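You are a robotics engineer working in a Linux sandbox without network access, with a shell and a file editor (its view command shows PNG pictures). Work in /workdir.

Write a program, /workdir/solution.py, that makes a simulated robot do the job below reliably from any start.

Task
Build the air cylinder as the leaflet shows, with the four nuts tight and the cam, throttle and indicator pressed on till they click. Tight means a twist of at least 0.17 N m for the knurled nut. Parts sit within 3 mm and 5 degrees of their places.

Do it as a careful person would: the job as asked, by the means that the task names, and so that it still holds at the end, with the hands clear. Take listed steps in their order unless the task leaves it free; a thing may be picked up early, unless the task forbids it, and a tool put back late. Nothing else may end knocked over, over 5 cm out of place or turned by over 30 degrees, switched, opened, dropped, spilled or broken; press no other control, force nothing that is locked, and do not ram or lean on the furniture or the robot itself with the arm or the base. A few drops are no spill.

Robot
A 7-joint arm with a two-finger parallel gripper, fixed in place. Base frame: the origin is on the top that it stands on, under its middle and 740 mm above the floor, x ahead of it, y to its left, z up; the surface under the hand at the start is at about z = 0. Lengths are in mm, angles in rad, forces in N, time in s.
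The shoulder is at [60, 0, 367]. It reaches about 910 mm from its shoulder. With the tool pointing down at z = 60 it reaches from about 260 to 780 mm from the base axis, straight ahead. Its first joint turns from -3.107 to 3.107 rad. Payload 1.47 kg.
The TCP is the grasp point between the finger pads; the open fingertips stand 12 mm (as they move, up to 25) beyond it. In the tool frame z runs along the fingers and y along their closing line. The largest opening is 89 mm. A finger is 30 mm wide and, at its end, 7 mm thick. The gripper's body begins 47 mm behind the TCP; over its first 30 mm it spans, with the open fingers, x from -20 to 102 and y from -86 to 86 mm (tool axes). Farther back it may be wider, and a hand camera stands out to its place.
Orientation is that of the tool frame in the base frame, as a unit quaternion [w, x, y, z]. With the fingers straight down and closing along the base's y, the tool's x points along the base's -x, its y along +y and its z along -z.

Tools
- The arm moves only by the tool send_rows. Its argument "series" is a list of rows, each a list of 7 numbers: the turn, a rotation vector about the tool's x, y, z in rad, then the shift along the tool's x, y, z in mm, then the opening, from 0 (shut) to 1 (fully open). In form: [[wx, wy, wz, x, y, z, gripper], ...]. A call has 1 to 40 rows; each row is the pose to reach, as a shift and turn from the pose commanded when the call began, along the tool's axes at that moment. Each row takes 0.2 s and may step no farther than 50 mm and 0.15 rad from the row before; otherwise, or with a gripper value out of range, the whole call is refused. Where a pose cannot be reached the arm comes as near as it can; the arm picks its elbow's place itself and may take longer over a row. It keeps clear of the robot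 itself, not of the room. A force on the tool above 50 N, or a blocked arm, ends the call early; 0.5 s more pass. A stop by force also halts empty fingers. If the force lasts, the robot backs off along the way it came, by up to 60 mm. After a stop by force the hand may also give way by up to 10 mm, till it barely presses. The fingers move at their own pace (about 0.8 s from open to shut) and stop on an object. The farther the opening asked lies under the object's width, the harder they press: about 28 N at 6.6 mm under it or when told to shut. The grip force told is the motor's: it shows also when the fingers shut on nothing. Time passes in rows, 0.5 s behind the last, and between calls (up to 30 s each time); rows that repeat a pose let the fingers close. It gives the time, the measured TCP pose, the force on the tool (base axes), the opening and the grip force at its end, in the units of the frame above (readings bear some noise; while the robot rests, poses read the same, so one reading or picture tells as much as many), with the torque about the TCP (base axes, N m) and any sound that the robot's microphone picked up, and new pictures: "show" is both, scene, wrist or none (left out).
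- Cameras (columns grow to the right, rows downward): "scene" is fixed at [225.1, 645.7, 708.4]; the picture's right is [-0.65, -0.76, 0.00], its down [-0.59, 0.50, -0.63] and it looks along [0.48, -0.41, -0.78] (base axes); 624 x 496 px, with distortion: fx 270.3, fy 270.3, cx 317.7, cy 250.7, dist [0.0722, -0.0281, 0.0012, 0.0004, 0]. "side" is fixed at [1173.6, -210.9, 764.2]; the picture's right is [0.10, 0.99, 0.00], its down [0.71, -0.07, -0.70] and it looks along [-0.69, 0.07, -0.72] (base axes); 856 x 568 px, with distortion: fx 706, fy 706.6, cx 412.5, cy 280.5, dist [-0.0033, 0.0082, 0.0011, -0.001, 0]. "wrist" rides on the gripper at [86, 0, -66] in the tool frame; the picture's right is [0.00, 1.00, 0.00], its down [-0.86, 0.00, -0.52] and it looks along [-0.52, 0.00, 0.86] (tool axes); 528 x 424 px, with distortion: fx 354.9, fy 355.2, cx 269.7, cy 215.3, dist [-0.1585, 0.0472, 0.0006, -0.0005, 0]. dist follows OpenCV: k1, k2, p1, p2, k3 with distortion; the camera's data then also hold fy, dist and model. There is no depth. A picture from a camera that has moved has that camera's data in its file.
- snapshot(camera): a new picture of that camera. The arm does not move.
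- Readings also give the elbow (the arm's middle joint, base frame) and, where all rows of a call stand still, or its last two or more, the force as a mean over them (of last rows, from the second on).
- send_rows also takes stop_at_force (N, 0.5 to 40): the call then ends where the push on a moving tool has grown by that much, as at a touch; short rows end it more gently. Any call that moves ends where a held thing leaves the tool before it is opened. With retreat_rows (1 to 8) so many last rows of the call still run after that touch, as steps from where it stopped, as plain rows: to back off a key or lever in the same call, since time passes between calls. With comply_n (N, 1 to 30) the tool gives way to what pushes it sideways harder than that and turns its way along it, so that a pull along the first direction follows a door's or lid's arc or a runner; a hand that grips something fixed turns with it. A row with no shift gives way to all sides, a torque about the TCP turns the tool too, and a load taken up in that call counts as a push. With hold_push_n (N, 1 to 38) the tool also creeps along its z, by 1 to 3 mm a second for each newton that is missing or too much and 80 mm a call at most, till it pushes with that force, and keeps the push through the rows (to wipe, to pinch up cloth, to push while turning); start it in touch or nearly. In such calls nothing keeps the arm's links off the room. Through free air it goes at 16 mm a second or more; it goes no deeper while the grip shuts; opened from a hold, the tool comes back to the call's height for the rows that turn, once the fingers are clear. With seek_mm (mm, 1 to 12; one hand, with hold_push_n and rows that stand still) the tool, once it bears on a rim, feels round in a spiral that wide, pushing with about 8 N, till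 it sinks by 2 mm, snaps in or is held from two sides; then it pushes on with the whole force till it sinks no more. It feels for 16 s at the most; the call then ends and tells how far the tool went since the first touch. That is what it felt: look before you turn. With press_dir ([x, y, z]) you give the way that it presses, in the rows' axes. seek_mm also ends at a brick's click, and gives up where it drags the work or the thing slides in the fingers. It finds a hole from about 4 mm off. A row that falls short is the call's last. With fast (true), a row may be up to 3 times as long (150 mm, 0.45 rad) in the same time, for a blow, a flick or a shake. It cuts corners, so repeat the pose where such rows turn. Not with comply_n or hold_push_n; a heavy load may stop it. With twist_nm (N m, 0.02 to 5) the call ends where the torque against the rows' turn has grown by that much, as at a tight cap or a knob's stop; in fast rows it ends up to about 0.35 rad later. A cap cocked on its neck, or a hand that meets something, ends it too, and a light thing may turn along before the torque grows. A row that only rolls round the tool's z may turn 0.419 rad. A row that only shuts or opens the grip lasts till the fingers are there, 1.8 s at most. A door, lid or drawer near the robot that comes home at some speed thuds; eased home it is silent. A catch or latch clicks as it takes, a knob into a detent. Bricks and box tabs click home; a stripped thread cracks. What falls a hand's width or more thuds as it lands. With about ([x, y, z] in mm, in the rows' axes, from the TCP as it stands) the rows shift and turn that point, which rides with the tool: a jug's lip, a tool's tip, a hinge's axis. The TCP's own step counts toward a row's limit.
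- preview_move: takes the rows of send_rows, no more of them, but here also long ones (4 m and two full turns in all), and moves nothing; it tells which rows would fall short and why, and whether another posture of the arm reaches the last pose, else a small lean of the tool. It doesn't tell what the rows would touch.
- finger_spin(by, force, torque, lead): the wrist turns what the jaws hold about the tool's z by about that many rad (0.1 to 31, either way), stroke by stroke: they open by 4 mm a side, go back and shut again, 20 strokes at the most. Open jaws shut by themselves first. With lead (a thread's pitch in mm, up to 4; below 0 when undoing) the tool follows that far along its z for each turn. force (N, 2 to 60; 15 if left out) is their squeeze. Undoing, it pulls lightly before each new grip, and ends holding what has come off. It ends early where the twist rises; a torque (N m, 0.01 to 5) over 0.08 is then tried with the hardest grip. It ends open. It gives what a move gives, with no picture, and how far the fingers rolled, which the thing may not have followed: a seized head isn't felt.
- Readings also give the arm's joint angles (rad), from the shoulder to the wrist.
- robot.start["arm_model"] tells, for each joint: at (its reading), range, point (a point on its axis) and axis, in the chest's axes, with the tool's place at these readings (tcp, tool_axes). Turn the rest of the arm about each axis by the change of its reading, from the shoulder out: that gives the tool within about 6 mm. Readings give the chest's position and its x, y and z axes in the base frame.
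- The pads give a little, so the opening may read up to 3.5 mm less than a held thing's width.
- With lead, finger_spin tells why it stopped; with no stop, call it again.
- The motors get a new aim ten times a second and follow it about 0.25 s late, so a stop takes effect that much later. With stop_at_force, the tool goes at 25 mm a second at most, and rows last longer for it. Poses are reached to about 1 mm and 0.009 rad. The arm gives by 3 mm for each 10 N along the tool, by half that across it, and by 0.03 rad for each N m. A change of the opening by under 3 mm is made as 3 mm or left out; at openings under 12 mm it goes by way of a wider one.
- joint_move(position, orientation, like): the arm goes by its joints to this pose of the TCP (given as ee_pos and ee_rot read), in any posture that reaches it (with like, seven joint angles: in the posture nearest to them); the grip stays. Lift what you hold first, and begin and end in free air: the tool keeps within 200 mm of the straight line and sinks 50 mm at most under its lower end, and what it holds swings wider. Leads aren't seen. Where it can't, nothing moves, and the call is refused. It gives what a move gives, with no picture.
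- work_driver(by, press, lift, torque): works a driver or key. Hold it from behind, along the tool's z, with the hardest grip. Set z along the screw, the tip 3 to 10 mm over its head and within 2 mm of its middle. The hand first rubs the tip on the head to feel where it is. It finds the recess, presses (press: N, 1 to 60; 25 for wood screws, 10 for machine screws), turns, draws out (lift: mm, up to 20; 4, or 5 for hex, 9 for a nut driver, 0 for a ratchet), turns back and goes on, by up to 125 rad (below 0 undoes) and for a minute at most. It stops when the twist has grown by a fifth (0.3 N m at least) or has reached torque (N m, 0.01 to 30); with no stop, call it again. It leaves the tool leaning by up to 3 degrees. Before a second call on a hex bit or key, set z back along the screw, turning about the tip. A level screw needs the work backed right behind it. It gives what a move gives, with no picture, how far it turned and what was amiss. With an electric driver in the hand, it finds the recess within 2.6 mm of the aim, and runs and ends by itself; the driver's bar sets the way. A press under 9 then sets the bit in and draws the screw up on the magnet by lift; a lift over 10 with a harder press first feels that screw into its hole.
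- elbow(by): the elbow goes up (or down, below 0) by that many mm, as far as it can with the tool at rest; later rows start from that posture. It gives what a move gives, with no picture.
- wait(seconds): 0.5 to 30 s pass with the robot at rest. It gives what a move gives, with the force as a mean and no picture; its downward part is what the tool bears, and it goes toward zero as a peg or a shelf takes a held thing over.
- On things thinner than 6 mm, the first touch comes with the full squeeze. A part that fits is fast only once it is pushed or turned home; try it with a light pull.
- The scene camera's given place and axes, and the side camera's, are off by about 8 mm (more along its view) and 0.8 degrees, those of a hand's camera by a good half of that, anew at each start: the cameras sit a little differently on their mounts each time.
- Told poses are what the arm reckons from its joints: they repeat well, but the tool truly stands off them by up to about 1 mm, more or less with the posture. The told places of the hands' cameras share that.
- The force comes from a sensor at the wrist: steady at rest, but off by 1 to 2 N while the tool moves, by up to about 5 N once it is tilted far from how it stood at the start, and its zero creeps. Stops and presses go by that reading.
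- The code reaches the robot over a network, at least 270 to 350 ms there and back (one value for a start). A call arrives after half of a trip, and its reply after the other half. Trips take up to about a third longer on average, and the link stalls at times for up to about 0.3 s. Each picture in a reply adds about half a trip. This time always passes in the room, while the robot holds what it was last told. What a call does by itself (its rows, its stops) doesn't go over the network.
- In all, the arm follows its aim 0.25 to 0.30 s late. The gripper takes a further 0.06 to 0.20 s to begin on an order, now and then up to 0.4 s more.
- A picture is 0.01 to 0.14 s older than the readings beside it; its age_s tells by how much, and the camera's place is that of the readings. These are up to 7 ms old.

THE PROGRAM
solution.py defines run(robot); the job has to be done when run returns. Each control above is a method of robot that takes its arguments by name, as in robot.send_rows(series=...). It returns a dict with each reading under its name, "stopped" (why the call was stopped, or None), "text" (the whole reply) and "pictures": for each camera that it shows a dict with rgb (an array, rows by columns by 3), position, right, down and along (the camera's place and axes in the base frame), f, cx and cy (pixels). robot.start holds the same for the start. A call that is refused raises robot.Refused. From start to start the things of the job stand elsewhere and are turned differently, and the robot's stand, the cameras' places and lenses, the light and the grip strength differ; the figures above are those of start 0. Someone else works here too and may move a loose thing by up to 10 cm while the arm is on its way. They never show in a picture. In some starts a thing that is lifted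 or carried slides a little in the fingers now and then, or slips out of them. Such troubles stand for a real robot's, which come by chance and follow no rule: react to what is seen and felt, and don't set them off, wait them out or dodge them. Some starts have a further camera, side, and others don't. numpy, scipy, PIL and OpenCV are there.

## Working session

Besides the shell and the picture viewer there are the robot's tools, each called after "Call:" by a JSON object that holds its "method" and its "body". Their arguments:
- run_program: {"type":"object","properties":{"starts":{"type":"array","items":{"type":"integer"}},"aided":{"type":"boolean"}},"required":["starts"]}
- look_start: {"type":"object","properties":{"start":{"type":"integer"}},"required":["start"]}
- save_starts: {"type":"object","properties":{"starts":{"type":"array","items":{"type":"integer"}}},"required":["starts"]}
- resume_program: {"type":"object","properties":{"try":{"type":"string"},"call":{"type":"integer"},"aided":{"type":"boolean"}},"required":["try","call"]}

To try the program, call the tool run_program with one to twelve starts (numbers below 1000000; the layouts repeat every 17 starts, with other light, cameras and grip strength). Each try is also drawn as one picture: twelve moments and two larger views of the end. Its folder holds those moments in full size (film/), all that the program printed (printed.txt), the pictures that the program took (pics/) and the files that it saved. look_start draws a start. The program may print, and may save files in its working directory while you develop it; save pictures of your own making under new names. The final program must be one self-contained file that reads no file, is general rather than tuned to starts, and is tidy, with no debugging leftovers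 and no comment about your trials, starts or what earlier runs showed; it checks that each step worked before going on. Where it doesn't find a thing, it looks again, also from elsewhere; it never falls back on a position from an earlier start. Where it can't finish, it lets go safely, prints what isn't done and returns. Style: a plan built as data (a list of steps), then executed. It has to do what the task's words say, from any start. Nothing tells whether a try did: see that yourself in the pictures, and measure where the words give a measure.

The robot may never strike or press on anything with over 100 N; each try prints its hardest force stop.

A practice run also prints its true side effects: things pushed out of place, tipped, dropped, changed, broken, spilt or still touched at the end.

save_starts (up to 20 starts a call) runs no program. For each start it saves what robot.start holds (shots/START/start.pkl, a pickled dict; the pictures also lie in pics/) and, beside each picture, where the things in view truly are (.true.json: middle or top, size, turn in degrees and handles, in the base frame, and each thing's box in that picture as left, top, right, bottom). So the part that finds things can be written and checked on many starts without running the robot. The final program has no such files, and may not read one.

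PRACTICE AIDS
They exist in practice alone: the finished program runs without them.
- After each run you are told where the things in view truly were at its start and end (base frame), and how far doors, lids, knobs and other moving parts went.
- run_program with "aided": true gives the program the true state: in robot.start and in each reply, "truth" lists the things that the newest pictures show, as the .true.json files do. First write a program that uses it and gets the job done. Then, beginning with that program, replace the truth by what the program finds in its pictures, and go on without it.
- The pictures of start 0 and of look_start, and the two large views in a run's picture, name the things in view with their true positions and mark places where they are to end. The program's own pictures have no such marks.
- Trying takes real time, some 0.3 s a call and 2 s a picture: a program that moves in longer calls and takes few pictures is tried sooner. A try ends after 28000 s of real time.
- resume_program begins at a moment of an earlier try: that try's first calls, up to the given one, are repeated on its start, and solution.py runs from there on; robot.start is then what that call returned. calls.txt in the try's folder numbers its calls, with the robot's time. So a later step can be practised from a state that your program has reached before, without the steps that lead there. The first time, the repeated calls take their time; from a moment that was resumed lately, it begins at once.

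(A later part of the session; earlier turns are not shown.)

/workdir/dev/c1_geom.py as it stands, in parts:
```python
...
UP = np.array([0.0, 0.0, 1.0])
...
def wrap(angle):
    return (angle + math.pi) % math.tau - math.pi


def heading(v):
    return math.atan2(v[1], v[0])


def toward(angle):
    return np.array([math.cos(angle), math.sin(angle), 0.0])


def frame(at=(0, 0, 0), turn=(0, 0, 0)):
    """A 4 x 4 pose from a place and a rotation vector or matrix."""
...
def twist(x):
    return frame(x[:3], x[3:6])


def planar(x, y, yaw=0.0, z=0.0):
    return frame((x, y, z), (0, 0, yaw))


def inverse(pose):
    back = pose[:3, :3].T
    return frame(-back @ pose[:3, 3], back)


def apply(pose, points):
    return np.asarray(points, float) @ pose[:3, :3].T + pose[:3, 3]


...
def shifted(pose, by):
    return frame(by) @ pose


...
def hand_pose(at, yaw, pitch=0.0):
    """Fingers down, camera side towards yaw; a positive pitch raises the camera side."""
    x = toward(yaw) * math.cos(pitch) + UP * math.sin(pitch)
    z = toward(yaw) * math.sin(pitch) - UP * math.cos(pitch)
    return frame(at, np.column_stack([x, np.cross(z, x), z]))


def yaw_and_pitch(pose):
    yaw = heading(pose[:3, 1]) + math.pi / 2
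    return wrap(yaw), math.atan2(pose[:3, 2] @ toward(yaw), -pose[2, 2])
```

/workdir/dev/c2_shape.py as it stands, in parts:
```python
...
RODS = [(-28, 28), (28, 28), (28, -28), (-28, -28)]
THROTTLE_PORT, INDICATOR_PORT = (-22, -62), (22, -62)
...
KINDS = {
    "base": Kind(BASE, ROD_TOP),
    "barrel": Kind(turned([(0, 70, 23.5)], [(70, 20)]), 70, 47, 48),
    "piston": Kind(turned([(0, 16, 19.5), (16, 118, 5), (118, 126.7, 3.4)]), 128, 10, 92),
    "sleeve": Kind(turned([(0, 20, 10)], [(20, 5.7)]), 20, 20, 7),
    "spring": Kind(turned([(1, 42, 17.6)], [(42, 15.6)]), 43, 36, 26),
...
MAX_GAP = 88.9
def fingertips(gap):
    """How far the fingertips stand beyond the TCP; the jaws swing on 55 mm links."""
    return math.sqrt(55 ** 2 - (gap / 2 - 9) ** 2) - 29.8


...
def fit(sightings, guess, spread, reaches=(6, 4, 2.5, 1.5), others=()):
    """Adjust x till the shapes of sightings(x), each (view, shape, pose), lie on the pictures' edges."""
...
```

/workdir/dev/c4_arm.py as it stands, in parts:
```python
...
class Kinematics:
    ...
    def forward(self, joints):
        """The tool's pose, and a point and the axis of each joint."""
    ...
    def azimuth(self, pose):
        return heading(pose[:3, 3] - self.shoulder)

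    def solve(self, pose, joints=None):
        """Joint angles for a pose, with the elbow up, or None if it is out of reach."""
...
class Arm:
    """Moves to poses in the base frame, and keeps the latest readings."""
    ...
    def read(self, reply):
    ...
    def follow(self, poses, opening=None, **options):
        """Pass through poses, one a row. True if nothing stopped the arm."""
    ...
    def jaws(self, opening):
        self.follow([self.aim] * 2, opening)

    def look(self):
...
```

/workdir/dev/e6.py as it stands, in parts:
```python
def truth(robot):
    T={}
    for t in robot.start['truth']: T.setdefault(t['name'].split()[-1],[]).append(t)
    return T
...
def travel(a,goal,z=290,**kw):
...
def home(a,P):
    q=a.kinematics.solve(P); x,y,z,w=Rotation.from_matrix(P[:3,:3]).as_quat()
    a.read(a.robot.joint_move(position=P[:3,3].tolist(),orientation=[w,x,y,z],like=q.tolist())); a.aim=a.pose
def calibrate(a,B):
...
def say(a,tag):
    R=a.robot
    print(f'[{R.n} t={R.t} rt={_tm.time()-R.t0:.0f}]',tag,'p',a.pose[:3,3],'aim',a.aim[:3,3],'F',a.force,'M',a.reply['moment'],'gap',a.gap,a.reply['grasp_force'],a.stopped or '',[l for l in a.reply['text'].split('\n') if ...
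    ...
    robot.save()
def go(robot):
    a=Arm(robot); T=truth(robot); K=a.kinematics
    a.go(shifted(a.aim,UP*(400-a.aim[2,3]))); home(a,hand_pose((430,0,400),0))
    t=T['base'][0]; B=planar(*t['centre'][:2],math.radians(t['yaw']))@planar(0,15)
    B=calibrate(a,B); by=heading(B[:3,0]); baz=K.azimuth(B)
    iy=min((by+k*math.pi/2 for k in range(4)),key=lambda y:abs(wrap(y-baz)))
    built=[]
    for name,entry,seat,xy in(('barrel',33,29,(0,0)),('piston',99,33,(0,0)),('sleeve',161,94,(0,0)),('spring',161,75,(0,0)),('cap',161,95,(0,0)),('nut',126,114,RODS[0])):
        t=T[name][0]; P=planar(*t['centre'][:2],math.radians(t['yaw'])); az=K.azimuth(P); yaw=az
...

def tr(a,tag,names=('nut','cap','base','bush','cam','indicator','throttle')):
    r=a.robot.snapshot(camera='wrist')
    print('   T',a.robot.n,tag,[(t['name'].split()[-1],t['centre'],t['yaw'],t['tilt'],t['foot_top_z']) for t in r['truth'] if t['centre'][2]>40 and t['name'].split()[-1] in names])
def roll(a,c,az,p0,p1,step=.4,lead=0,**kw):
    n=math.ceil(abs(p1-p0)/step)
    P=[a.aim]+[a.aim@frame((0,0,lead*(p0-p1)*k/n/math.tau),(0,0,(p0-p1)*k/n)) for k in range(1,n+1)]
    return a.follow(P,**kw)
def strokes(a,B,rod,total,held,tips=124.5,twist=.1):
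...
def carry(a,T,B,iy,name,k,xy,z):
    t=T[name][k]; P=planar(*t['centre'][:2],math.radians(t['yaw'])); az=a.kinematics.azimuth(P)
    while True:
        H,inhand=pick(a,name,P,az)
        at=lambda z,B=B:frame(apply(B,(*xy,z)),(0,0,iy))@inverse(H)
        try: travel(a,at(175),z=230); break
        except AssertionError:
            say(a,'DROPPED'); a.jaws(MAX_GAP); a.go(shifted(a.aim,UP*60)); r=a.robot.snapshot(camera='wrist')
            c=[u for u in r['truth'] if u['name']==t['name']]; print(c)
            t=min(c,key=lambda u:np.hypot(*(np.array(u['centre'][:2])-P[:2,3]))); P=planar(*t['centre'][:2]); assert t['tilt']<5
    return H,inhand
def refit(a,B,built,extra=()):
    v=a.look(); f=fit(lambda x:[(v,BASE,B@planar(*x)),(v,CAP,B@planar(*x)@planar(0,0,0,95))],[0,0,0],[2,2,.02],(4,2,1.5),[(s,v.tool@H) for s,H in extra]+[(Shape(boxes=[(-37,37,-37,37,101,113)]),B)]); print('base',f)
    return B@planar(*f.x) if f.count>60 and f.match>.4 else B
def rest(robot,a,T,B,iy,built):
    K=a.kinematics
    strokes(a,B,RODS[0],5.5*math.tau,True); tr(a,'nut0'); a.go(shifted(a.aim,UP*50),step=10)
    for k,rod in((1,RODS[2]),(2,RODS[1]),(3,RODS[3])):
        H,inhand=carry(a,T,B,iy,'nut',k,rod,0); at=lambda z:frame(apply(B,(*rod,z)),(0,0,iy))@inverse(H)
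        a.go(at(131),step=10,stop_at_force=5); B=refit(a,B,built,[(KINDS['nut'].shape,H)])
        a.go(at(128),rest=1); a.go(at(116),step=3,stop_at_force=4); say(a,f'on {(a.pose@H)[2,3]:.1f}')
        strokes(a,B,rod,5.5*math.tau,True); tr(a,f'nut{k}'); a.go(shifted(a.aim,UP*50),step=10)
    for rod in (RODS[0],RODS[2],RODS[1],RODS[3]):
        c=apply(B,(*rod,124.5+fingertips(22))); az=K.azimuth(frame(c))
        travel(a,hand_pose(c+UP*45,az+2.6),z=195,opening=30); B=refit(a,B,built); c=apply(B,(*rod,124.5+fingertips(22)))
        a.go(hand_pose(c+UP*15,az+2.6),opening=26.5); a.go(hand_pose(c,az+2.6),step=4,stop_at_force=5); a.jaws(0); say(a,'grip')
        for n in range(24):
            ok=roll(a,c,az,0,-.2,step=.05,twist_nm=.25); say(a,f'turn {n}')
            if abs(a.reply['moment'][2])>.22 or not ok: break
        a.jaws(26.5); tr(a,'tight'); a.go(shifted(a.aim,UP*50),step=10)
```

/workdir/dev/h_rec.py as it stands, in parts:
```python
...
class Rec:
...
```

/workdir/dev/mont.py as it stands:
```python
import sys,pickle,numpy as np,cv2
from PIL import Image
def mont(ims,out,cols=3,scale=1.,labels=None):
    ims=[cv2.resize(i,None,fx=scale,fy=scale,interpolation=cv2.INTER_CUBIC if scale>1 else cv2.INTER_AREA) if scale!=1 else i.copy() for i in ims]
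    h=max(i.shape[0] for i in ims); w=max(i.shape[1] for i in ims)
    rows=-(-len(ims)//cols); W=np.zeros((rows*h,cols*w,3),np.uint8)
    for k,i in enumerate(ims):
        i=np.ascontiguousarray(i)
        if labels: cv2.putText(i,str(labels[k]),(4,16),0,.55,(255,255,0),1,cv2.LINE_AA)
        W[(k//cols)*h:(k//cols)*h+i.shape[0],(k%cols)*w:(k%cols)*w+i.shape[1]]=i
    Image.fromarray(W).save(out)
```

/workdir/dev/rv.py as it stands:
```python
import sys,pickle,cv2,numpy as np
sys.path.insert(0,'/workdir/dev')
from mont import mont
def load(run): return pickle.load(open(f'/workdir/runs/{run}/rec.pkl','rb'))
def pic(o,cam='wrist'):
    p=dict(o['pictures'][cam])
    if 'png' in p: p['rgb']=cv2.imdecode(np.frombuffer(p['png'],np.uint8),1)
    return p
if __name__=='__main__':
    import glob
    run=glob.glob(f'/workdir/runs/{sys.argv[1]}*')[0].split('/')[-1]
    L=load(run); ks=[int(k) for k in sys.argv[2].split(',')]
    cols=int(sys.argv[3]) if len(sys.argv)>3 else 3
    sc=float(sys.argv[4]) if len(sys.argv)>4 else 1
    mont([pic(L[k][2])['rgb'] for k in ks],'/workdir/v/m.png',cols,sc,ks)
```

```bash
cd /workdir; sed -n '/^\[186 /,$p' runs/010_start3/printed.txt | grep -v "held\|seen\|low Fit\|inhand" | sed 's/aim \[[^]]*\]//; s/\[.stopped.*//; s/the commanded pose.*//' | cut -c1-230 | head -150
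```

```text
[186 t=338.5 rt=2] in 119.9 off [-28.29  28.1  119.91] p [ 331.4 -273.4  151.9]  F [0.6 1.  0.4] M [-0.17, 0.08, 0.0] gap 21.1 27.4 stopped in row 5: the force on the tool changed by as much as was asked; 
[188 t=342.7 rt=4] stroke 3.0 J7 2.59 p [ 330.2 -273.4  210.2]  F [ 0.8  0.9 -0.5] M [-0.14, 0.11, 0.0] gap 0.0 23.0  []
   T 190 nut0 [('base', [321.0, -223.0, 63.0], 158.0, 0, [0.0, 126.0])]
[197 t=362.4 rt=14] down p [297.5 -70.6  32.1]  F [0.8 1.3 0.5] M [-0.2, 0.11, 0.0] gap 40.0 0.0  []
[199 t=364.5 rt=15] shut p [297.5 -70.7  32.2]  F [0.81 1.2  0.61] M [-0.18, 0.1, -0.01] gap 21.6 28.0  []
[201 t=366.6 rt=17] lifted p [298.2 -70.8  57. ]  F [ 0.5  1.2 -0.4] M [-0.19, 0.07, 0.0] gap 21.6 27.8  []
base Fit(x=array([-0., -0.,  0.]), match=0.4550487811748798, count=520)
[209 t=378.7 rt=27] on 120.1 p [ 298.7 -200.1  152.1]  F [0.6 1.6 0.5] M [-0.25, 0.12, -0.02] gap 21.6 27.8 stopped in row 4: the force on the tool changed by as much as was asked; 
[210 t=381.4 rt=31] stroke 2.9 J7 2.649 p [ 299.8 -200.6  151.4]  F [ 4.7  0.5 -3.6] M [-0.11, 0.0, 0.02] gap 21.6 27.8  []
[213 t=391.1 rt=39] stroke 8.1 J7 2.625 p [ 299.2 -200.4  149.2]  F [ 1.5 -0.2  0.1] M [-0.13, 0.06, -0.02] gap 21.6 27.5  []
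[216 t=400.1 rt=46] stroke 13.3 J7 2.641 p [ 298.8 -200.4  148.4]  F [-1.7 -0.4  0. ] M [-0.06, 0.09, 0.02] gap 21.1 28.3  []
[219 t=409.3 rt=54] stroke 18.5 J7 2.635 p [ 299.2 -200.3  149.7]  F [1.  0.9 0.1] M [-0.13, 0.13, -0.01] gap 21.1 27.7  []
[222 t=420.1 rt=64] stroke 23.7 J7 2.639 p [ 299.  -200.3  149.3]  F [ 2.2 -0.1 -3.1] M [-0.16, 0.03, 0.01] gap 21.1 27.8  []
[225 t=431.6 rt=74] stroke 28.9 J7 2.635 p [ 298.4 -200.2  148.5]  F [2.3 0.1 0.2] M [-0.2, 0.15, 0.0] gap 21.6 27.9  []
[228 t=442.7 rt=83] stroke 34.1 J7 2.637 p [ 299.  -200.3  149.3]  F [ 1.5  0.9 -0.1] M [-0.23, 0.12, 0.0] gap 21.6 27.6  []
[231 t=450.5 rt=87] stroke 34.6 J7 -1.953 p [ 299.2 -200.4  149.4]  F [2.1 0.1 0.1] M [-0.18, 0.07, 0.02] gap 21.6 27.7  []
   T 233 nut1 [('base', [320.0, -223.0, 63.0], 158.0, 0, [0.0, 126.0]), ('nut', [299.0, -201.0, 123.0], 134.0, 0, [114.0, 131.0])]
[240 t=468.9 rt=98] down p [ 531.9 -123.2   32.2]  F [0.8 0.9 0.4] M [-0.15, 0.11, 0.01] gap 40.0 0.0  []
[242 t=471.3 rt=100] shut p [ 531.9 -123.2   32.3]  F [0.7  0.92 0.32] M [-0.15, 0.09, 0.0] gap 21.6 27.5  []
[244 t=473.5 rt=103] lifted p [ 531.4 -123.1   56.8]  F [0.8 1.1 0. ] M [-0.16, 0.13, 0.0] gap 21.6 27.8  []
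base Fit(x=array([0.11, 0.13, 0.01]), match=0.30383667388519686, count=385)
[252 t=487.2 rt=115] on 120.0 p [ 278.2 -252.7  152.3]  F [ 0.7  1.4 -0.2] M [-0.16, 0.11, 0.0] gap 21.6 28.2 stopped in row 4: the force on the tool changed by as much as was asked; 
[253 t=490.3 rt=119] stroke 3.1 J7 2.642 p [ 278.5 -252.7  151.8]  F [ 1.3  0.4 -3.1] M [-0.16, 0.08, 0.03] gap 21.6 27.6  []
[256 t=500.2 rt=128] stroke 8.3 J7 2.649 p [ 278.5 -252.4  149. ]  F [1.4 0.4 0.1] M [-0.18, 0.1, -0.02] gap 21.1 27.9  []
[259 t=510.8 rt=136] stroke 13.5 J7 2.665 p [ 278.  -252.3  148.9]  F [-2.1 -0.3  0.1] M [-0.25, 0.09, 0.02] gap 21.1 28.3  []
[262 t=520.1 rt=144] stroke 18.7 J7 2.651 p [ 277.9 -252.6  148.6]  F [-2.4  0.4 -0.1] M [-0.2, 0.09, 0.01] gap 21.1 28.5  []
[265 t=530.2 rt=153] stroke 23.9 J7 2.648 p [ 278.4 -252.3  149. ]  F [1.  0.4 0.2] M [-0.17, 0.09, 0.02] gap 21.6 27.8  []
[268 t=540.0 rt=162] stroke 29.1 J7 2.639 p [ 278.2 -252.4  149.4]  F [ 2.  -0.3 -0.6] M [-0.16, 0.05, -0.01] gap 21.6 27.9  []
[271 t=551.5 rt=172] stroke 34.3 J7 2.646 p [ 278.5 -252.5  149.3]  F [ 1.3  0.4 -0.2] M [-0.17, 0.09, -0.02] gap 21.6 28.1  []
[274 t=559.1 rt=177] stroke 34.6 J7 -2.189 p [ 278.5 -252.1  149.6]  F [1.1 1.5 0.3] M [-0.17, 0.1, -0.02] gap 21.6 28.4  []
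   T 276 nut2 [('base', [320.0, -223.0, 63.0], 158.0, 0, [0.0, 126.0]), ('nut', [299.0, -201.0, 123.0], 134.0, 0, [114.0, 131.0]), ('nut', [278.0, -253.0, 123.0], 167.0, 0, [114.0, 131.0])]
[283 t=578.3 rt=186] down p [430.6 -11.4  32.2]  F [ 0.5  0.9 -0.1] M [-0.14, 0.06, 0.0] gap 40.0 0.1  []
[285 t=580.4 rt=188] shut p [430.4 -11.4  32.2]  F [ 0.5   0.95 -0.16] M [-0.14, 0.06, 0.0] gap 21.6 28.2  []
[287 t=582.6 rt=190] lifted p [430.1 -11.5  56.7]  F [ 0.3  0.8 -0.4] M [-0.11, 0.04, -0.01] gap 21.6 13.5  []
base Fit(x=array([0.64, 0.21, 0.  ]), match=0.5451689283656453, count=461)
[295 t=595.5 rt=201] on 120.0 p [ 350.6 -221.1  152.3]  F [ 1.3  0.2 -0.5] M [-0.16, 0.04, -0.01] gap 21.6 27.8 stopped in row 4: the force on the tool changed by as much as was asked; 
[296 t=598.5 rt=204] stroke 2.9 J7 2.592 p [ 351.4 -221.   151.8]  F [ 4.1  0.2 -3.7] M [-0.12, 0.07, 0.02] gap 21.6 27.8  []
[299 t=608.4 rt=213] stroke 8.1 J7 2.595 p [ 351.  -220.9  149.4]  F [0.5 1.3 0.1] M [-0.12, 0.03, -0.02] gap 21.6 27.7  []
[302 t=617.6 rt=222] stroke 13.3 J7 2.594 p [ 350.2 -220.8  149.2]  F [ 1.8  0.8 -0.2] M [-0.13, 0.02, 0.0] gap 21.1 27.5  []
[305 t=628.4 rt=232] stroke 18.5 J7 2.592 p [ 350.6 -221.   149.2]  F [ 2.   0.1 -3.3] M [-0.17, -0.01, -0.01] gap 21.1 28.4  []
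[308 t=638.8 rt=240] stroke 23.7 J7 2.592 p [ 350.9 -220.9  149.3]  F [ 1.9  0.3 -0.2] M [-0.11, 0.03, 0.02] gap 21.1 28.1  []
[311 t=648.4 rt=249] stroke 28.9 J7 2.592 p [ 351.1 -221.1  149.7]  F [ 3.2  0.6 -0.2] M [-0.18, 0.02, 0.01] gap 21.6 27.8  []
[314 t=658.6 rt=258] stroke 34.1 J7 2.595 p [ 350.7 -220.8  149.1]  F [ 2.5 -0.3 -0.3] M [-0.17, 0.08, 0.0] gap 21.6 28.2  []
[317 t=666.5 rt=262] stroke 34.6 J7 -2.117 p [ 351.1 -220.7  150.5]  F [ 3.8  1.3 -0.4] M [-0.1, 0.14, 0.01] gap 21.6 27.8  []
   T 319 nut3 [('base', [320.0, -223.0, 63.0], 158.0, 0, [0.0, 126.0]), ('nut', [299.0, -201.0, 123.0], 134.0, 0, [114.0, 131.0]), ('nut', [278.0, -253.0, 123.0], 167.0, 0, [114.0, 131.0]), ('nut', [351.0, -221.0, 123.0], -137.0, 
base Fit(x=array([ 0.05, -0.01,  0.  ]), match=0.3975705958124417, count=402)
[326 t=678.6 rt=270] grip p [ 330.  -272.8  150.3]  F [0.32 0.69 0.8 ] M [-0.1, 0.01, 0.0] gap 0.0 21.7  []
   T 329 tight [('base', [320.0, -223.0, 63.0], 158.0, 0, [0.0, 126.0]), ('nut', [299.0, -201.0, 123.0], 134.0, 0, [114.0, 131.0]), ('nut', [278.0, -253.0, 123.0], 167.0, 0, [114.0, 131.0]), ('nut', [351.0, -221.0, 123.0], -137.0,
base Fit(x=array([ 0.42, -0.22, -0.  ]), match=0.448295850736845, count=563)
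[336 t=692.0 rt=279] grip p [ 298.5 -199.7  149.8]  F [1.71 1.02 0.27] M [-0.09, 0.04, 0.02] gap 22.1 28.3  []
[337 t=693.9 rt=280] turn 0 p [ 298.7 -199.6  149.8]  F [ 3.5  0.8 -0.1] M [-0.1, 0.03, 0.01] gap 22.1 27.9  []
[338 t=695.7 rt=282] turn 1 p [ 298.8 -199.6  149.7]  F [ 4.1  1.3 -0.2] M [-0.12, 0.08, 0.03] gap 22.1 27.9  []
[339 t=697.6 rt=285] turn 2 p [ 299.  -199.7  149.7]  F [3.9 0.8 0. ] M [-0.07, 0.04, 0.02] gap 22.1 27.8  []
[340 t=699.4 rt=287] turn 3 p [ 299.1 -199.9  149.6]  F [ 3.5  0.7 -0.1] M [-0.06, 0.07, 0.02] gap 22.1 28.1  []
[341 t=701.3 rt=289] turn 4 p [ 299.2 -199.9  149.5]  F [ 4.   0.6 -0.3] M [-0.05, 0.01, 0.02] gap 22.1 27.6  []
[342 t=703.1 rt=291] turn 5 p [ 299.2 -200.   149.5]  F [3.5 0.5 0.5] M [-0.06, 0.0, 0.03] gap 22.1 28.1  []
[343 t=705.0 rt=294] turn 6 p [ 299.3 -200.1  149.4]  F [3.5 1.  0.3] M [-0.12, -0.04, 0.03] gap 21.6 28.0  []
[344 t=706.9 rt=296] turn 7 p [ 299.3 -200.2  149.4]  F [3.8 0.9 0. ] M [-0.1, 0.0, 0.03] gap 21.6 27.7  []
[345 t=708.8 rt=298] turn 8 p [ 299.3 -200.4  149.4]  F [3.4 1.2 0.1] M [-0.12, -0.06, 0.02] gap 21.6 27.7  []
[346 t=710.6 rt=300] turn 9 p [ 299.3 -200.4  149.3]  F [ 3.2 -1.8 -0.1] M [-0.08, -0.1, 0.03] gap 21.6 28.5  []
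[347 t=712.5 rt=302] turn 10 p [ 299.5 -200.7  149.2]  F [ 3.1 -1.7 -0.2] M [-0.08, -0.06, 0.02] gap 21.6 27.7  []
[348 t=714.3 rt=304] turn 11 p [ 299.4 -200.7  149.2]  F [ 2.9 -1.1 -0.2] M [-0.11, -0.12, 0.02] gap 21.6 27.7  []
[349 t=716.2 rt=306] turn 12 p [ 299.4 -200.7  149.2]  F [ 3.1 -1.5  0. ] M [-0.12, -0.16, 0.04] gap 21.6 27.7  []
[350 t=718.0 rt=308] turn 13 p [ 299.3 -200.8  149.2]  F [ 3.6 -1.1  0.2] M [-0.3, 0.1, 0.16] gap 21.6 27.9  []
[351 t=719.9 rt=310] turn 14 p [ 298.8 -199.7  149.2]  F [ 1.6  0.4 -0.4] M [-0.21, 0.04, 0.13] gap 22.1 28.1  []
[352 t=722.5 rt=313] turn 15 p [ 298.8 -199.4  149.2]  F [ 1.4  1.  -0.2] M [-0.2, 0.07, 0.04] gap 21.6 27.2  []
[353 t=724.7 rt=315] turn 16 p [ 298.9 -199.6  149.3]  F [ 3.3  1.  -0.1] M [-0.15, 0.02, 0.23] gap 21.6 28.2  []
   T 355 tight [('base', [320.0, -223.0, 63.0], 158.0, 0, [0.0, 126.0]), ('nut', [299.0, -201.0, 122.0], -38.0, 0, [114.0, 131.0]), ('nut', [278.0, -253.0, 123.0], 167.0, 0, [114.0, 131.0]), ('nut', [351.0, -221.0, 123.0], -137.0,
base Fit(x=array([-0.13,  0.09,  0.  ]), match=0.4627429133471723, count=557)
[362 t=742.3 rt=325] grip p [ 278.2 -252.2  149.6]  F [2.31 1.5  0.29] M [-0.15, 0.08, 0.01] gap 21.6 28.3  []
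[363 t=744.1 rt=327] turn 0 p [ 278.3 -252.3  149.6]  F [3.1 0.9 0.1] M [-0.13, -0.15, 0.02] gap 21.6 28.1  []
[364 t=746.0 rt=329] turn 1 p [ 278.2 -252.2  149.5]  F [4.4 1.1 0.3] M [-0.12, 0.09, 0.02] gap 21.6 28.2  []
[365 t=747.9 rt=332] turn 2 p [ 278.3 -252.3  149.5]  F [4.6 0.4 0.4] M [-0.13, 0.1, 0.01] gap 21.6 28.5  []
[366 t=749.8 rt=334] turn 3 p [ 278.3 -252.3  149.5]  F [ 4.1  0.6 -0.1] M [-0.08, 0.09, 0.0] gap 21.6 27.6  []
[367 t=751.7 rt=336] turn 4 p [ 278.4 -252.4  149.4]  F [4.2 0.6 0. ] M [-0.06, 0.05, 0.0] gap 21.6 27.7  []
[368 t=753.5 rt=338] turn 5 p [ 278.4 -252.4  149.4]  F [4.4 0.3 0. ] M [-0.04, 0.06, -0.02] gap 21.6 27.9  []
[369 t=755.4 rt=341] turn 6 p [ 278.4 -252.5  149.4]  F [ 4.3  1.1 -0.1] M [-0.04, 0.01, 0.02] gap 21.6 28.1  []
[370 t=757.2 rt=343] turn 7 p [ 278.4 -252.5  149.3]  F [ 3.8 -1.6 -0.1] M [-0.16, -0.02, 0.02] gap 21.6 28.3  []
[371 t=759.1 rt=345] turn 8 p [ 278.4 -252.4  149.3]  F [ 4.2 -0.6  0.2] M [-0.18, -0.02, 0.0] gap 21.6 27.6  []
[372 t=761.0 rt=347] turn 9 p [ 277.5 -252.4  149.3]  F [1.3 0.6 0.6] M [-0.21, 0.06, -0.01] gap 21.6 28.1  []
[373 t=763.7 rt=351] turn 10 p [ 277.5 -252.3  149.3]  F [0.7 1.3 0. ] M [-0.25, 0.01, 0.0] gap 21.6 27.7  []
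[374 t=765.5 rt=353] turn 11 p [ 277.6 -252.3  149.3]  F [0.8 0.5 0.2] M [-0.11, 0.03, 0.0] gap 21.1 28.3  []
[375 t=767.4 rt=355] turn 12 p [ 277.6 -252.4  149.3]  F [ 0.7  0.8 -0.1] M [-0.14, 0.0, 0.01] gap 21.1 28.1  []
[376 t=769.2 rt=357] turn 13 p [ 277.6 -252.3  149.3]  F [0.5 0.4 0. ] M [-0.16, 0.03, 0.03] gap 21.1 28.3  []
[377 t=772.0 rt=361] turn 14 p [ 277.6 -252.1  149.3]  F [ 1.5  0.3 -0.5] M [-0.11, 0.06, 0.07] gap 21.1 28.4  []
[378 t=774.2 rt=364] turn 15 p [ 277.8 -251.6  149.6]  F [ 1.1  0.  -0.7] M [-0.11, 0.07, 0.21] gap 21.1 27.8  []
[379 t=776.0 rt=367] turn 16 p [ 277.9 -251.5  149.8]  F [ 1.5  2.3 -0.3] M [-0.09, -0.01, 0.27] gap 21.6 28.4  []
   T 381 tight [('base', [320.0, -223.0, 63.0], 158.0, 0, [0.0, 126.0]), ('nut', [299.0, -200.0, 122.0], -38.0, 0, [114.0, 131.0]), ('nut', [278.0, -252.0, 122.0], -14.0, 0, [114.0, 131.0]), ('nut', [351.0, -221.0, 123.0], -137.0,
base Fit(x=array([ 0.18,  0.13, -0.  ]), match=0.46621456506117337, count=530)
[388 t=793.5 rt=379] grip p [ 350.2 -220.8  149.6]  F [0.38 0.79 0.37] M [-0.08, 0.03, 0.01] gap 21.6 27.6  []
[389 t=795.3 rt=381] turn 0 p [ 350.3 -220.8  149.6]  F [0.1 1.1 0.1] M [-0.17, 0.0, 0.02] gap 21.6 27.7  []
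[390 t=797.2 rt=383] turn 1 p [ 350.4 -220.8  149.5]  F [0.4 0.8 0.2] M [-0.12, 0.05, 0.01] gap 21.6 27.6  []
[391 t=799.0 rt=385] turn 2 p [ 350.6 -220.8  149.5]  F [0.1 0.7 0. ] M [-0.1, 0.0, 0.02] gap 21.6 27.6  []
[392 t=800.9 rt=387] turn 3 p [ 350.7 -220.8  149.5]  F [ 0.2  0.4 -0.1] M [-0.05, 0.01, 0.01] gap 21.6 27.6  []
[393 t=802.7 rt=389] turn 4 p [ 350.7 -220.9  149.5]  F [ 3.5 -0.1  0. ] M [0.0, 0.03, 0.02] gap 21.6 27.3  []
[394 t=804.7 rt=392] turn 5 p [ 350.7 -221.   149.4]  F [3.3 0.6 0. ] M [-0.1, 0.06, 0.03] gap 21.6 27.9  []
[395 t=806.6 rt=394] turn 6 p [ 351.  -221.   149.4]  F [ 2.8  0.7 -0.1] M [-0.13, -0.11, 0.03] gap 21.6 28.2  []
[396 t=808.4 rt=396] turn 7 p [ 351.  -221.2  149.4]  F [ 3.1  0.4 -0.1] M [-0.1, -0.11, 0.03] gap 21.6 28.3  []
[397 t=810.3 rt=398] turn 8 p [ 350.9 -221.3  149.3]  F [ 3.2  0.4 -0.1] M [-0.09, -0.03, 0.02] gap 21.6 28.1  []
[398 t=812.3 rt=401] turn 9 p [ 350.8 -221.4  149.4]  F [ 3.6 -1.7  0.2] M [-0.1, 0.0, 0.03] gap 21.6 27.7  []
[399 t=814.2 rt=403] turn 10 p [ 350.8 -221.4  149.4]  F [ 3.5 -1.7  0.1] M [-0.03, -0.09, 0.03] gap 21.6 27.3  []
[400 t=816.2 rt=406] turn 11 p [ 350.8 -221.5  149.3]  F [ 3.2 -1.2  0.1] M [-0.11, -0.01, 0.02] gap 21.6 28.2  []
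[401 t=818.0 rt=408] turn 12 p [ 350.7 -221.3  149.2]  F [ 3.  -1.8  0.1] M [-0.14, -0.12, 0.05] gap 21.6 27.7  []
[402 t=820.0 rt=411] turn 13 p [ 350.7 -221.3  149.1]  F [ 1.  -1.9  0.1] M [-0.28, 0.08, 0.16] gap 21.6 27.4  []
[403 t=822.0 rt=413] turn 14 p [ 350.5 -221.2  149.1]  F [ 0.7 -1.9  0. ] M [-0.17, 0.01, 0.22] gap 21.6 28.1  []
[404 t=824.0 rt=415] turn 15 p [ 350.1 -220.4  149.2]  F [0.7 1.  0.7] M [-0.1, 0.09, 0.18] gap 22.1 27.3  []
[405 t=825.9 rt=417] turn 16 p [ 350.3 -220.5  149.1]  F [0.2 1.  0.3] M [-0.13, 0.0, 0.09] gap 21.6 28.3  []
[406 t=827.7 rt=419] turn 17 p [ 350.5 -220.1  149.1]  F [0.1 1.  0.5] M [-0.13, 0.0, 0.24] gap 21.6 27.9  []
   T 408 tight [('base', [320.0, -223.0, 63.0], 158.0, 0, [0.0, 126.0]), ('nut', [299.0, -200.0, 122.0], -38.0, 0, [114.0, 131.0]), ('nut', [278.0, -252.0, 122.0], -14.0, 0, [114.0, 131.0]), ('nut', [351.0, -221.0, 122.0], 45.0, 0
```

```bash
cd /workdir; python - <<'E'
import sys,json,glob,math
import numpy as np
for i in range(17):
    T={}
    for f in glob.glob(f'shots/{i}/pics/*.true.json'):
        d=json.load(open(f)); 
        for t in (d if isinstance(d,list) else d['things']): T[(t['name'],tuple(t['centre']))]=t
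    s=''
    for (n,c),t in T.items():
        n=n.split()[-1]; r=math.hypot(c[0]-60,c[1])
        if n in('base','throttle','indicator'): s+=f" {n[:4]}({c[0]:.0f},{c[1]:.0f} y{t['yaw']:.0f})"
        elif n not in('leaflet','holder') and (r>700 or r<220): s+=f" !{n}:{r:.0f}"
    print(i,len(T),s)
E
```

```text
0 16  base(489,-360 y133) !barrel:807 !cap:764 !nut:183 thro(434,-5 y-28) indi(384,-103 y-105)
1 16  base(484,331 y-173) thro(232,312 y-39) indi(351,315 y-95)
2 16  base(455,-203 y135) !bush:832 thro(360,90 y111) indi(341,12 y174)
3 16  base(321,-223 y158) !cam:164 thro(241,29 y129) indi(381,-87 y43)
4 16  base(385,-284 y-130) !piston:804 !sleeve:803 !cap:762 !nut:191 thro(252,-65 y83) indi(349,-38 y174)
5 16  base(428,-255 y59) !barrel:737 !nut:168 thro(348,-38 y-82) indi(162,18 y136)
6 16  base(483,248 y-6) !spring:820 !cap:738 thro(220,245 y-82) indi(314,275 y-82)
7 16  base(367,-292 y135) !cap:827 !nut:202 !cam:158 thro(300,-172 y-31) indi(318,-102 y63)
8 15  base(472,34 y176) !barrel:717 !cap:800 thro(240,205 y-158) indi(354,-72 y137)
9 16  base(536,-134 y111) !barrel:826 !cap:769 thro(370,-168 y-133) indi(467,-313 y134)
10 16  base(332,-304 y-82) !barrel:739 !cap:773 !bush:802 !nut:188 thro(456,-240 y144) indi(168,-234 y81)
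11 16  base(612,263 y15) !piston:741 !sleeve:784 !cap:793 !nut:217 thro(396,228 y-85) indi(300,392 y-73)
12 14  base(405,-158 y-108) !piston:790 !spring:833 thro(507,-18 y-88) indi(412,111 y39)
13 15  base(420,-308 y-64) thro(377,-140 y-105) indi(412,-49 y-178)
14 16  base(538,158 y-173) !piston:873 !spring:714 !cap:706 !bush:737 !nut:206 thro(417,202 y-147) indi(183,231 y-167)
15 16  base(404,-318 y130) !piston:705 !cap:792 !nut:191 thro(298,-52 y82) indi(331,-231 y85)
16 15  base(512,-274 y50) !cap:761 !bush:752 !nut:153 !nut:217 thro(290,-293 y37) indi(283,-205 y55)
```

```bash
cd /workdir/dev; python - <<'E'
s=open('e6.py').read()
head=s[:s.index("def go(robot):")]
mid=s[s.index("def tr(a,tag"):s.index("def rest(robot")]
body='''
def insert(a,B,H,iy,xy,entry,seat,force=5,extra=2):
    at=lambda z:frame(apply(B,(*xy,z)),(0,0,iy))@inverse(H)
    a.go(at(entry+5),step=10,stop_at_force=5); a.go(at(entry+2),rest=1)
    ok=a.go(at(seat-extra),step=4,stop_at_force=force); say(a,f'in off {apply(inverse(B),(a.pose@H)[:3,3])}')
def go(robot):
    a=Arm(robot); T=truth(robot); K=a.kinematics
    a.go(shifted(a.aim,UP*(400-a.aim[2,3]))); home(a,hand_pose((430,0,400),0))
    t=T['base'][0]; B=planar(*t['centre'][:2],math.radians(t['yaw']))@planar(0,15)
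    B=calibrate(a,B); by=heading(B[:3,0]); baz=K.azimuth(B)
    iy=min((by+k*math.pi/2 for k in range(4)),key=lambda y:abs(wrap(y-baz)))
    for name,entry,seat,extra in(('barrel',35,30,2),('piston',100,35,2),('sleeve',163,95,0),('spring',163,76,0),('cap',163,95,2)):
        H,inhand=carry(a,T,B,iy,name,0,(0,0),0)
        insert(a,B,H,iy,(0,0),entry,seat,5,extra)
        a.jaws(min(KINDS[name].width+12,MAX_GAP)); a.go(shifted(a.aim,UP*40),step=10,stop_at_force=5); tr(a,name,(name,'base'))
    for k,rod in enumerate((RODS[0],RODS[2],RODS[1],RODS[3])):
        H,inhand=carry(a,T,B,iy,'nut',k,rod,0); B=refit(a,B,[],[(KINDS['nut'].shape,H)])
        insert(a,B,H,iy,rod,126,120,4,3)
        strokes(a,B,rod,5.7*math.tau,True); tr(a,f'nut{k}')
        c=apply(B,(*rod,124.5+fingertips(22))); az=K.azimuth(frame(c))
        roll(a,c,az,wrap(yaw_and_pitch(a.aim)[0]-az),2.6); a.go(hand_pose(c,az+2.6)); a.jaws(0)
        if k==0:
            for n in range(16):
                ok=roll(a,c,az,0,-.2,step=.05,twist_nm=.25); say(a,f'turn {n}')
                if n>4 and n%2: tr(a,'..',('cap','nut'))
        else:
            ok=roll(a,c,az,0,-3,step=.08,twist_nm=.15); say(a,f'turn {wrap(yaw_and_pitch(a.aim)[0]-az)}')
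            for n in range(8):
                ok=roll(a,c,az,0,-.08,step=.04); say(a,f'turn {n}')
        a.jaws(26.5); tr(a,'tight'); a.go(shifted(a.aim,UP*50),step=10)
    H,inhand=carry(a,T,B,iy,'bush',0,(0,0),0); B=refit(a,B,[],[(KINDS['bush'].shape,H)])
    insert(a,B,H,iy,(0,0),163,116,6,2); a.jaws(34); a.go(shifted(a.aim,UP*40),step=10,stop_at_force=5); tr(a,'bush')
    H,inhand=carry(a,T,B,iy,'cam',0,(0,0),0); B=refit(a,B,[],[(KINDS['cam'].shape,H)])
    insert(a,B,H,iy,(0,0),163,150,4,2); tr(a,'cam')
    for n in range(10):
        a.go(shifted(a.aim,-UP*1.5),rest=2); say(a,f'press {(a.pose@H)[2,3]:.1f}')
        if a.force[2]>30: break
    tr(a,'cam'); a.jaws(34); a.go(shifted(a.aim,UP*40),step=10,stop_at_force=5); tr(a,'cam')
    for name,port,r,p1 in(('indicator',INDICATOR_PORT,8,60),('throttle',THROTTLE_PORT,8.5,60)):
        t=T[name][0]; k=KINDS[name]; u=toward(math.radians(t['yaw'])); p=math.radians(p1)
        P=frame(np.r_[t['centre'][:2],r]-u*k.height/2,np.column_stack([np.cross(UP,u),UP,u]))
        yaw=heading(-u)
        def G(P):
            R=hand_pose((0,0,0),heading(-P[:3,2]),p); c=apply(P,(0,0,25)); c[2]=2
            return shifted(R,c-apply(R,(-15,0,fingertips(2*r))))
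        travel(a,shifted(G(P),-G(P)[:3,2]*20+UP*50),z=230,opening=36); say(a,'over'); v=a.look()
        lie=lambda x:frame(P[:3,3]+u*20+(x[0],x[1],0))@planar(0,0,x[2])@frame(-u*20,P[:3,:3])
        f=fit(lambda x:[(v,k.shape,lie(x))],[0,0,0],[3,3,.1]); P=lie(f.x); print(f)
        a.go(shifted(G(P),UP*20)); a.go(G(P),step=5,stop_at_force=5,rest=1); say(a,'down'); v=a.look(); a.jaws(0); say(a,'shut'); a.look()
        H=inverse(a.pose)@P; a.go(shifted(a.aim,UP*30),step=10); v=a.look()
        c=frame((0,0,25)); f=fit(lambda x:[(v,k.shape,v.tool@H@c@twist(x)@inverse(c))],np.zeros(6),[.5,1,1,.05,.01,.01],(4,3,2,1.5)); print('held',f); H=H@c@twist(f.x)@inverse(c); print(H)
        out=by-math.pi/2; p2=p-math.pi/2
        def at(z):
            R=hand_pose((0,0,0),out,p2); return shifted(R,apply(B,(*port,z))-(R@H)[:3,3])
        travel(a,at(100),z=200); say(a,'there'); print((a.pose@H)); B=refit(a,B,[],[(k.shape,H)]); a.go(at(52),step=10,stop_at_force=5); B=refit(a,B,[],[(k.shape,H)])
        a.go(at(48),rest=1); a.go(at(30),step=3,stop_at_force=4); say(a,f'in {(a.pose@H)[2,3]:.1f}'); tr(a,name)
        for n in range(10):
            a.go(shifted(a.aim,-UP*1.5),rest=2); say(a,f'press {(a.pose@H)[2,3]:.1f}')
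            if a.force[2]>25: break
        tr(a,name); a.jaws(30); a.go(a.aim@frame((0,0,-40)),step=10,stop_at_force=5); tr(a,name)
    a.go(shifted(a.aim,UP*60)); a.look()
'''
mid=mid.replace("t=T[name][k]; P=planar(*t['centre'][:2],math.radians(t['yaw'])); az=a.kinematics.azimuth(P)","t=T[name][k]; P=planar(*t['centre'][:2],math.radians(t['yaw'])); az=a.kinematics.azimuth(P)\n    if name=='cap': az=min((heading(P[:3,0])+k*math.pi/2 for k in range(4)),key=lambda y:abs(wrap(y-az)))")
open('e7.py','w').write(head+mid+body)
E
cat c1_geom.py c2_shape.py c4_arm.py h_rec.py e7.py > ../solution.py
```

```text
(no output)
```

Call:
{"method": "run_program", "body": {"starts": [1], "aided": true}}

```text
start 1: the program ran to its end; ended at 5 s after 3 calls; force stops 0; side effects: none; picture: runs/011_start1/film.png
truly, at the start (base frame, mm): cylinder base middle [484.0, 331.0, 63.0], turned -173.0 degrees; cylinder barrel middle [709.0, 207.0, 35.0], turned 38.0 degrees; piston middle [426.0, 22.0, 64.0], turned 56.0 degrees; stop sleeve middle [663.0, 282.0, 10.0], turned -167.0 degrees; return spring middle [623.0, 104.0, 22.0], turned 78.0 degrees; front cap middle [418.0, 190.0, 18.0], turned -77.0 degrees; guide bush middle [557.0, 130.0, 12.0], turned -129.0 degrees; knurled nut middle [258.0, 239.0, 9.0], turned 65.0 degrees; knurled nut middle [391.0, 352.0, 9.0], turned -97.0 degrees; knurled nut middle [278.0, 183.0, 9.0], turned 89.0 degrees; knurled nut middle [505.0, 24.0, 9.0], turned 126.0 degrees; trip cam middle [298.0, 63.0, 12.0], turned 79.0 degrees; air throttle middle [232.0, 312.0, 9.0], turned -39.0 degrees; pressure indicator middle [351.0, 315.0, 8.0], turned -95.0 degrees; leaflet middle [495.0, -135.0, 133.0], turned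 -176.0 degrees; fitting holder middle [200.0, 115.0, 9.0], turned 180.0 degrees
truly, at the end (base frame, mm): cylinder base middle [484.0, 331.0, 63.0], turned -173.0 degrees; cylinder barrel middle [709.0, 207.0, 35.0], turned 38.0 degrees; piston middle [426.0, 22.0, 64.0], turned 56.0 degrees; stop sleeve middle [663.0, 282.0, 10.0], turned -167.0 degrees; return spring middle [623.0, 104.0, 22.0], turned 78.0 degrees; front cap middle [418.0, 190.0, 18.0], turned -77.0 degrees; guide bush middle [557.0, 130.0, 12.0], turned -129.0 degrees; knurled nut middle [258.0, 239.0, 9.0], turned 65.0 degrees; knurled nut middle [391.0, 352.0, 9.0], turned -97.0 degrees; knurled nut middle [278.0, 183.0, 9.0], turned 89.0 degrees; knurled nut middle [505.0, 24.0, 9.0], turned 126.0 degrees; trip cam middle [298.0, 63.0, 12.0], turned 79.0 degrees; air throttle middle [232.0, 312.0, 9.0], turned -39.0 degrees; pressure indicator middle [351.0, 315.0, 8.0], turned -95.0 degrees; leaflet middle [495.0, -135.0, 133.0], turned -176.0 degrees
Traceback (most recent call last):
  File "solution.py", line 539, in run
    try: go(robot)
         ~~^^^^^^^
  File "solution.py", line 583, in go
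    B=calibrate(a,B); by=heading(B[:3,0]); baz=K.azimuth(B)
  File "solution.py", line 498, in calibrate
    travel(a,viewing(apply(B,(0,-15,65)),az+psi,pitch,225),z=200); V.append(a.look())
    ~~~~~~^^^^^^^^^^^^^^^^^^^^^^^^^^^^^^^^^^^^^^^^^^^^^^^^^^^^^^^
  File "solution.py", line 490, in travel
    assert a.follow(P,**kw),a.stopped
           ~~~~~~~~^^^^^^^^
  File "solution.py", line 405, in follow
    self.read(self.robot.send_rows(series=rows, **options))
              ~~~~~~~~~~~~~~~~~~~~^^^^^^^^^^^^^^^^^^^^^^^^
  File "solution.py", line 462, in call
    try: o = getattr(s._r, name)(**kw)
             ~~~~~~~~~~~~~~~~~~~^^^^^^
Refused: row 1 steps farther than a row can; nothing moved
```

```bash
cd /workdir; python - <<'E'
import sys; sys.path.insert(0,'dev')
from rv import *
L=load('011_start1')
for k in range(0,len(L)):
    n,kw,o=L[k]; print(k,n,(len(kw['series']),kw['series'][0],kw['series'][-1]) if 'series' in kw else kw); print('   ',o if isinstance(o,str) else o['text'][:1200].replace('\n',' | '))
E
```

```text
0 start {}
    t: 0.0 | ee_pos: [462.2, -22.6, 309.0] | ee_rot: [0.0, 0.0, 1.0, -0.002] | force: [0.0, 0.0, 0.0] | moment: [0.0, 0.0, 0.0] | finger_gap: 88.8 | grasp_force: 0.0 | joint angles: [1.485, 1.068, -1.941, 2.224, 0.955, 1.529, 2.32] | elbow: [130.0, 241.9, 525.1] | chest position: [-0.1, -0.1, 367.1] | chest axes: [[1.0, 0.0, 0.0], [0.0, 1.0, 0.0], [0.0, 0.0, 1.0]]
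1 send_rows (4, [0.0, 0.0, 0.0, 0.0, -0.090999636001456, -22.749818000728, 1.0], [0.0, 0.0, 0.0, 0.0, -0.363998544005824, -90.99927200291216, 1.0])
    t: 1.5 | ee_pos: [461.8, -23.4, 400.1] | ee_rot: [0.0, 0.0, 1.0, -0.002] | force: [-0.1, 0.1, 0.1] | moment: [-0.01, -0.02, 0.0] | finger_gap: 88.8 | grasp_force: 0.1 | joint angles: [1.459, 0.99, -2.091, 2.026, 0.819, 1.7, 2.363] | elbow: [130.9, 224.0, 549.9] | joints allow a turn about the tool's z of: [0.873, -6.109] | chest position: [-0.1, -0.1, 367.1] | chest axes: [[1.0, 0.0, 0.0], [0.0, 1.0, 0.0], [0.0, 0.0, 1.0]]
2 joint_move {'position': [430.0, 0.0, 400.0], 'orientation': [np.float64(0.0), np.float64(1.0), np.float64(0.0), np.float64(0.0)], 'like': [0.0004802895244363036, -0.36928094686625595, 2.5623911528801924e-05, 2.1984170616824876, 1.9074361823370968e-05, 1.3123185651978297, 0.0005691686688560141]}
    t: 3.6 | ee_pos: [463.0, -121.1, 352.7] | ee_rot: [0.034, 0.141, 0.943, 0.298] | force: [-1.1, 1.2, -0.5] | moment: [-0.05, -0.13, -0.08] | finger_gap: 88.8 | grasp_force: 0.0 | joint angles: [0.888, 0.646, -1.799, 2.033, 1.031, 1.812, 2.297] | elbow: [205.1, 97.0, 607.8] | the wrist leant on something, up to 52 N | chest position: [-0.2, 0.0, 367.1] | chest axes: [[1.0, -0.0001, 0.0003], [0.0001, 1.0, -0.0005], [-0.0003, 0.0005, 1.0]] | stops so far: 1 | stopped: the arm was blocked (hand on something outside); the commanded pose is now the measured one
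3 send_rows (35, [0.6066170645635547, -0.0037214638784128138, 0.08046446888510322, -2.681688437184903, 7.013730982098025, 10.150090960067928, 1.0], [-0.11191395648177888, -0.44369461916824776, 2.1009771710371763, 119.05425409612513, 257.4363433802174, 368.7712979786716, 1.0])
    REFUSED row 1 steps farther than a row can; nothing moved
```

```bash
cd /workdir/dev; cat c1_geom.py c2_shape.py c4_arm.py > lib0.py; python - <<'E'
from lib0 import *
import pickle
np.set_printoptions(precision=2,suppress=True,linewidth=200)
for i in range(17):
    s=pickle.load(open(f'../shots/{i}/start.pkl','rb')); K=Kinematics(s); q=np.array(s['joint angles'])
    T,P,A=K.forward(q)
    print(i,q,'tcp',np.array(s['ee_pos']),'elbow',np.array(s['elbow']),'yaw',round(yaw_and_pitch(T)[0],2))
print(K.forward(np.zeros(7)))
for r,z in((380,480),(420,480),(460,480),(500,480),(460,420),(500,420),(500,400),(520,400),(540,350)):
    print(r,z,K.solve(hand_pose((r,0,z),0)))
E
```

```text
0 [-1.86 -0.89  1.21  2.22  0.82  1.41  2.13] tcp [ 443.4 -133.7  317.2] elbow [169.2 191.9 567.1] yaw -3.14
1 [ 1.49  1.07 -1.94  2.22  0.95  1.53  2.32] tcp [462.2 -22.6 309. ] elbow [130.  241.9 525.1] yaw 3.14
2 [-1.76 -0.95  1.25  2.26  0.9   1.4   2.22] tcp [455.9 -82.2 294.4] elbow [151.  214.9 550.9] yaw -3.14
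3 [-0.93  0.13 -0.06  2.09  0.01  0.93  2.15] tcp [ 329.  -404.   261.4] elbow [111.  -73.  650.8] yaw 3.14
4 [-1.2  -0.07  0.04  2.25  0.    0.96  1.98] tcp [ 232.2 -398.9  283. ] elbow [ 73.9 -30.  663.1] yaw 3.14
5 [-0.82 -0.03  0.02  2.05  0.    1.12  2.35] tcp [ 383.1 -329.1  335. ] elbow [ 90.1 -30.  662. ] yaw 3.14
6 [ 1.08 -0.62 -0.53  2.49 -0.32  1.22 -2.39] tcp [346.3 139.8 336.5] elbow [  20.  -130.   631.8] yaw 3.14
7 [-0.78 -0.01 -0.01  2.29  0.    0.86  2.35] tcp [ 368.7 -310.   249.9] elbow [ 96.2 -35.9 659.9] yaw 3.14
8 [ 0.94 -0.21 -0.37  2.23 -0.09  1.11 -2.53] tcp [411.1 212.3 334.6] elbow [ 65.9 -23.  663.9] yaw 3.14
9 [-1.75 -0.95  1.28  2.28  0.92  1.37  2.23] tcp [456.3 -77.5 279. ] elbow [150.  217.1 548.8] yaw 3.14
10 [-0.73  0.05 -0.05  1.9   0.    1.19  2.36] tcp [ 407.6 -344.1  356.3] elbow [107.9 -46.  656.9] yaw 3.14
11 [ 1.51  1.08 -1.97  2.2   0.95  1.57  2.35] tcp [462.8  -6.1 320.4] elbow [123.1 246.  522. ] yaw -3.14
12 [ 0.22  0.07  0.32  2.04 -0.03  1.03 -2.59] tcp [474.5 245.  300.9] elbow [124.  31. 656.] yaw -3.14
13 [ 1.13  0.85 -1.6   2.06  0.91  1.28  2.3 ] tcp [525.9 -93.8 261.2] elbow [200.9 175.7 561. ] yaw -3.14
14 [ 1.49  1.05 -1.93  2.23  0.96  1.51  2.33] tcp [462.2 -21.1 302.9] elbow [128.1 241.1 527.9] yaw -3.14
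15 [-0.93 -0.23  0.07  2.23  0.02  1.15  2.27] tcp [ 325.8 -304.5  346.8] elbow [ 53.1  14.8 664.1] yaw -3.14
16 [ 1.72 -0.81 -1.27  2.21 -0.8   1.33 -2.33] tcp [471.4  75.6 303.7] elbow [ 140.  -192.1  580. ] yaw -3.14
(array([[  -1.  ,   -0.  ,   -0.  ,  -41.12],
       [   0.  ,   -1.  ,    0.  ,   -0.13],
       [  -0.  ,    0.  ,    1.  , 1249.09],
       [   0.  ,    0.  ,    0.  ,    1.  ]]), array([[  60.  ,   -0.1 ,  366.8 ],
       [  60.  ,   -0.1 ,  366.8 ],
       [  60.04,   -0.11,  659.83],
       [ 112.52,   -0.08,  659.78],
       [  35.  ,   -0.08, 1002.21],
       [  35.  ,   -0.08, 1002.21],
       [ -41.08,   -0.12, 1099.29]]), array([[ 0.,  0.,  1.],
       [ 0.,  1.,  0.],
       [-0.,  0.,  1.],
       [ 0.,  1., -0.],
       [ 0.,  0.,  1.],
       [ 0.,  1., -0.],
       [-0.,  0.,  1.]]))
380 480 [ 0.   -0.51  0.    2.08 -0.    1.58  0.  ]
420 480 [ 0.   -0.38  0.    1.98 -0.    1.54  0.  ]
460 480 [ 0.   -0.25  0.    1.86 -0.    1.53  0.  ]
500 480 [ 0.   -0.12  0.    1.73 -0.    1.53  0.  ]
460 420 [ 0.   -0.27  0.    2.05 -0.    1.36  0.  ]
500 420 [ 0.   -0.13  0.    1.92 -0.    1.36  0.  ]
500 400 [ 0.   -0.13  0.    1.98 -0.    1.3   0.  ]
520 400 [ 0.   -0.07  0.    1.9  -0.    1.3   0.  ]
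540 350 [ 0.    0.02  0.    1.95 -0.    1.17  0.  ]
```

```bash
cd /workdir/dev; cat > e8.py <<'E'
def say(a,tag): print(a.robot.t,tag,a.pose[:3,3],np.array(yaw_and_pitch(a.pose)),'q',a.joints,'elbow',a.reply['elbow'],a.stopped)
def run(robot):
    robot=Rec(robot); a=Arm(robot); K=a.kinematics; say(a,'start')
    az=K.azimuth(a.aim); psi=wrap(yaw_and_pitch(a.aim)[0]-az)
    psi=min((psi+k*math.tau for k in(-1,0,1)),key=lambda p:abs(p+a.joints[6]))
    a.go(shifted(a.aim,UP*(400-a.aim[2,3]))); say(a,'up')
    a.read(robot.elbow(by=300)); say(a,'elbow')
    p0=a.aim[:3,3]; p1=np.array([540,0,400.]); y0=az+psi
    a.follow([hand_pose(p0+(p1-p0)*k/30,y0*(1-k/30)) for k in range(1,31)]); say(a,'middle')
    a.read(robot.elbow(by=300)); say(a,'elbow')
    P=a.aim; q=K.solve(P); x,y,z,w=Rotation.from_matrix(P[:3,:3]).as_quat()
    print('stray',max(np.linalg.norm(K.forward(a.joints+(q-a.joints)*s)[0][:3,3]-P[:3,3]) for s in np.linspace(0,1,11)))
    a.read(robot.joint_move(position=P[:3,3].tolist(),orientation=[w,x,y,z],like=q.tolist())); a.aim=a.pose; say(a,'joint')
    a.follow([hand_pose(p1+(-100*k/20,0,0),2.6*k/20) for k in range(1,21)]); say(a,'roll')
    a.follow([hand_pose(p1+(-100,0,-k*10),2.6-.13*k) for k in range(1,21)]); say(a,'roll')
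    a.read(robot.elbow(by=300)); say(a,'elbow')
E
cat c1_geom.py c2_shape.py c4_arm.py h_rec.py e8.py > ../solution.py
```

```text
(no output)
```

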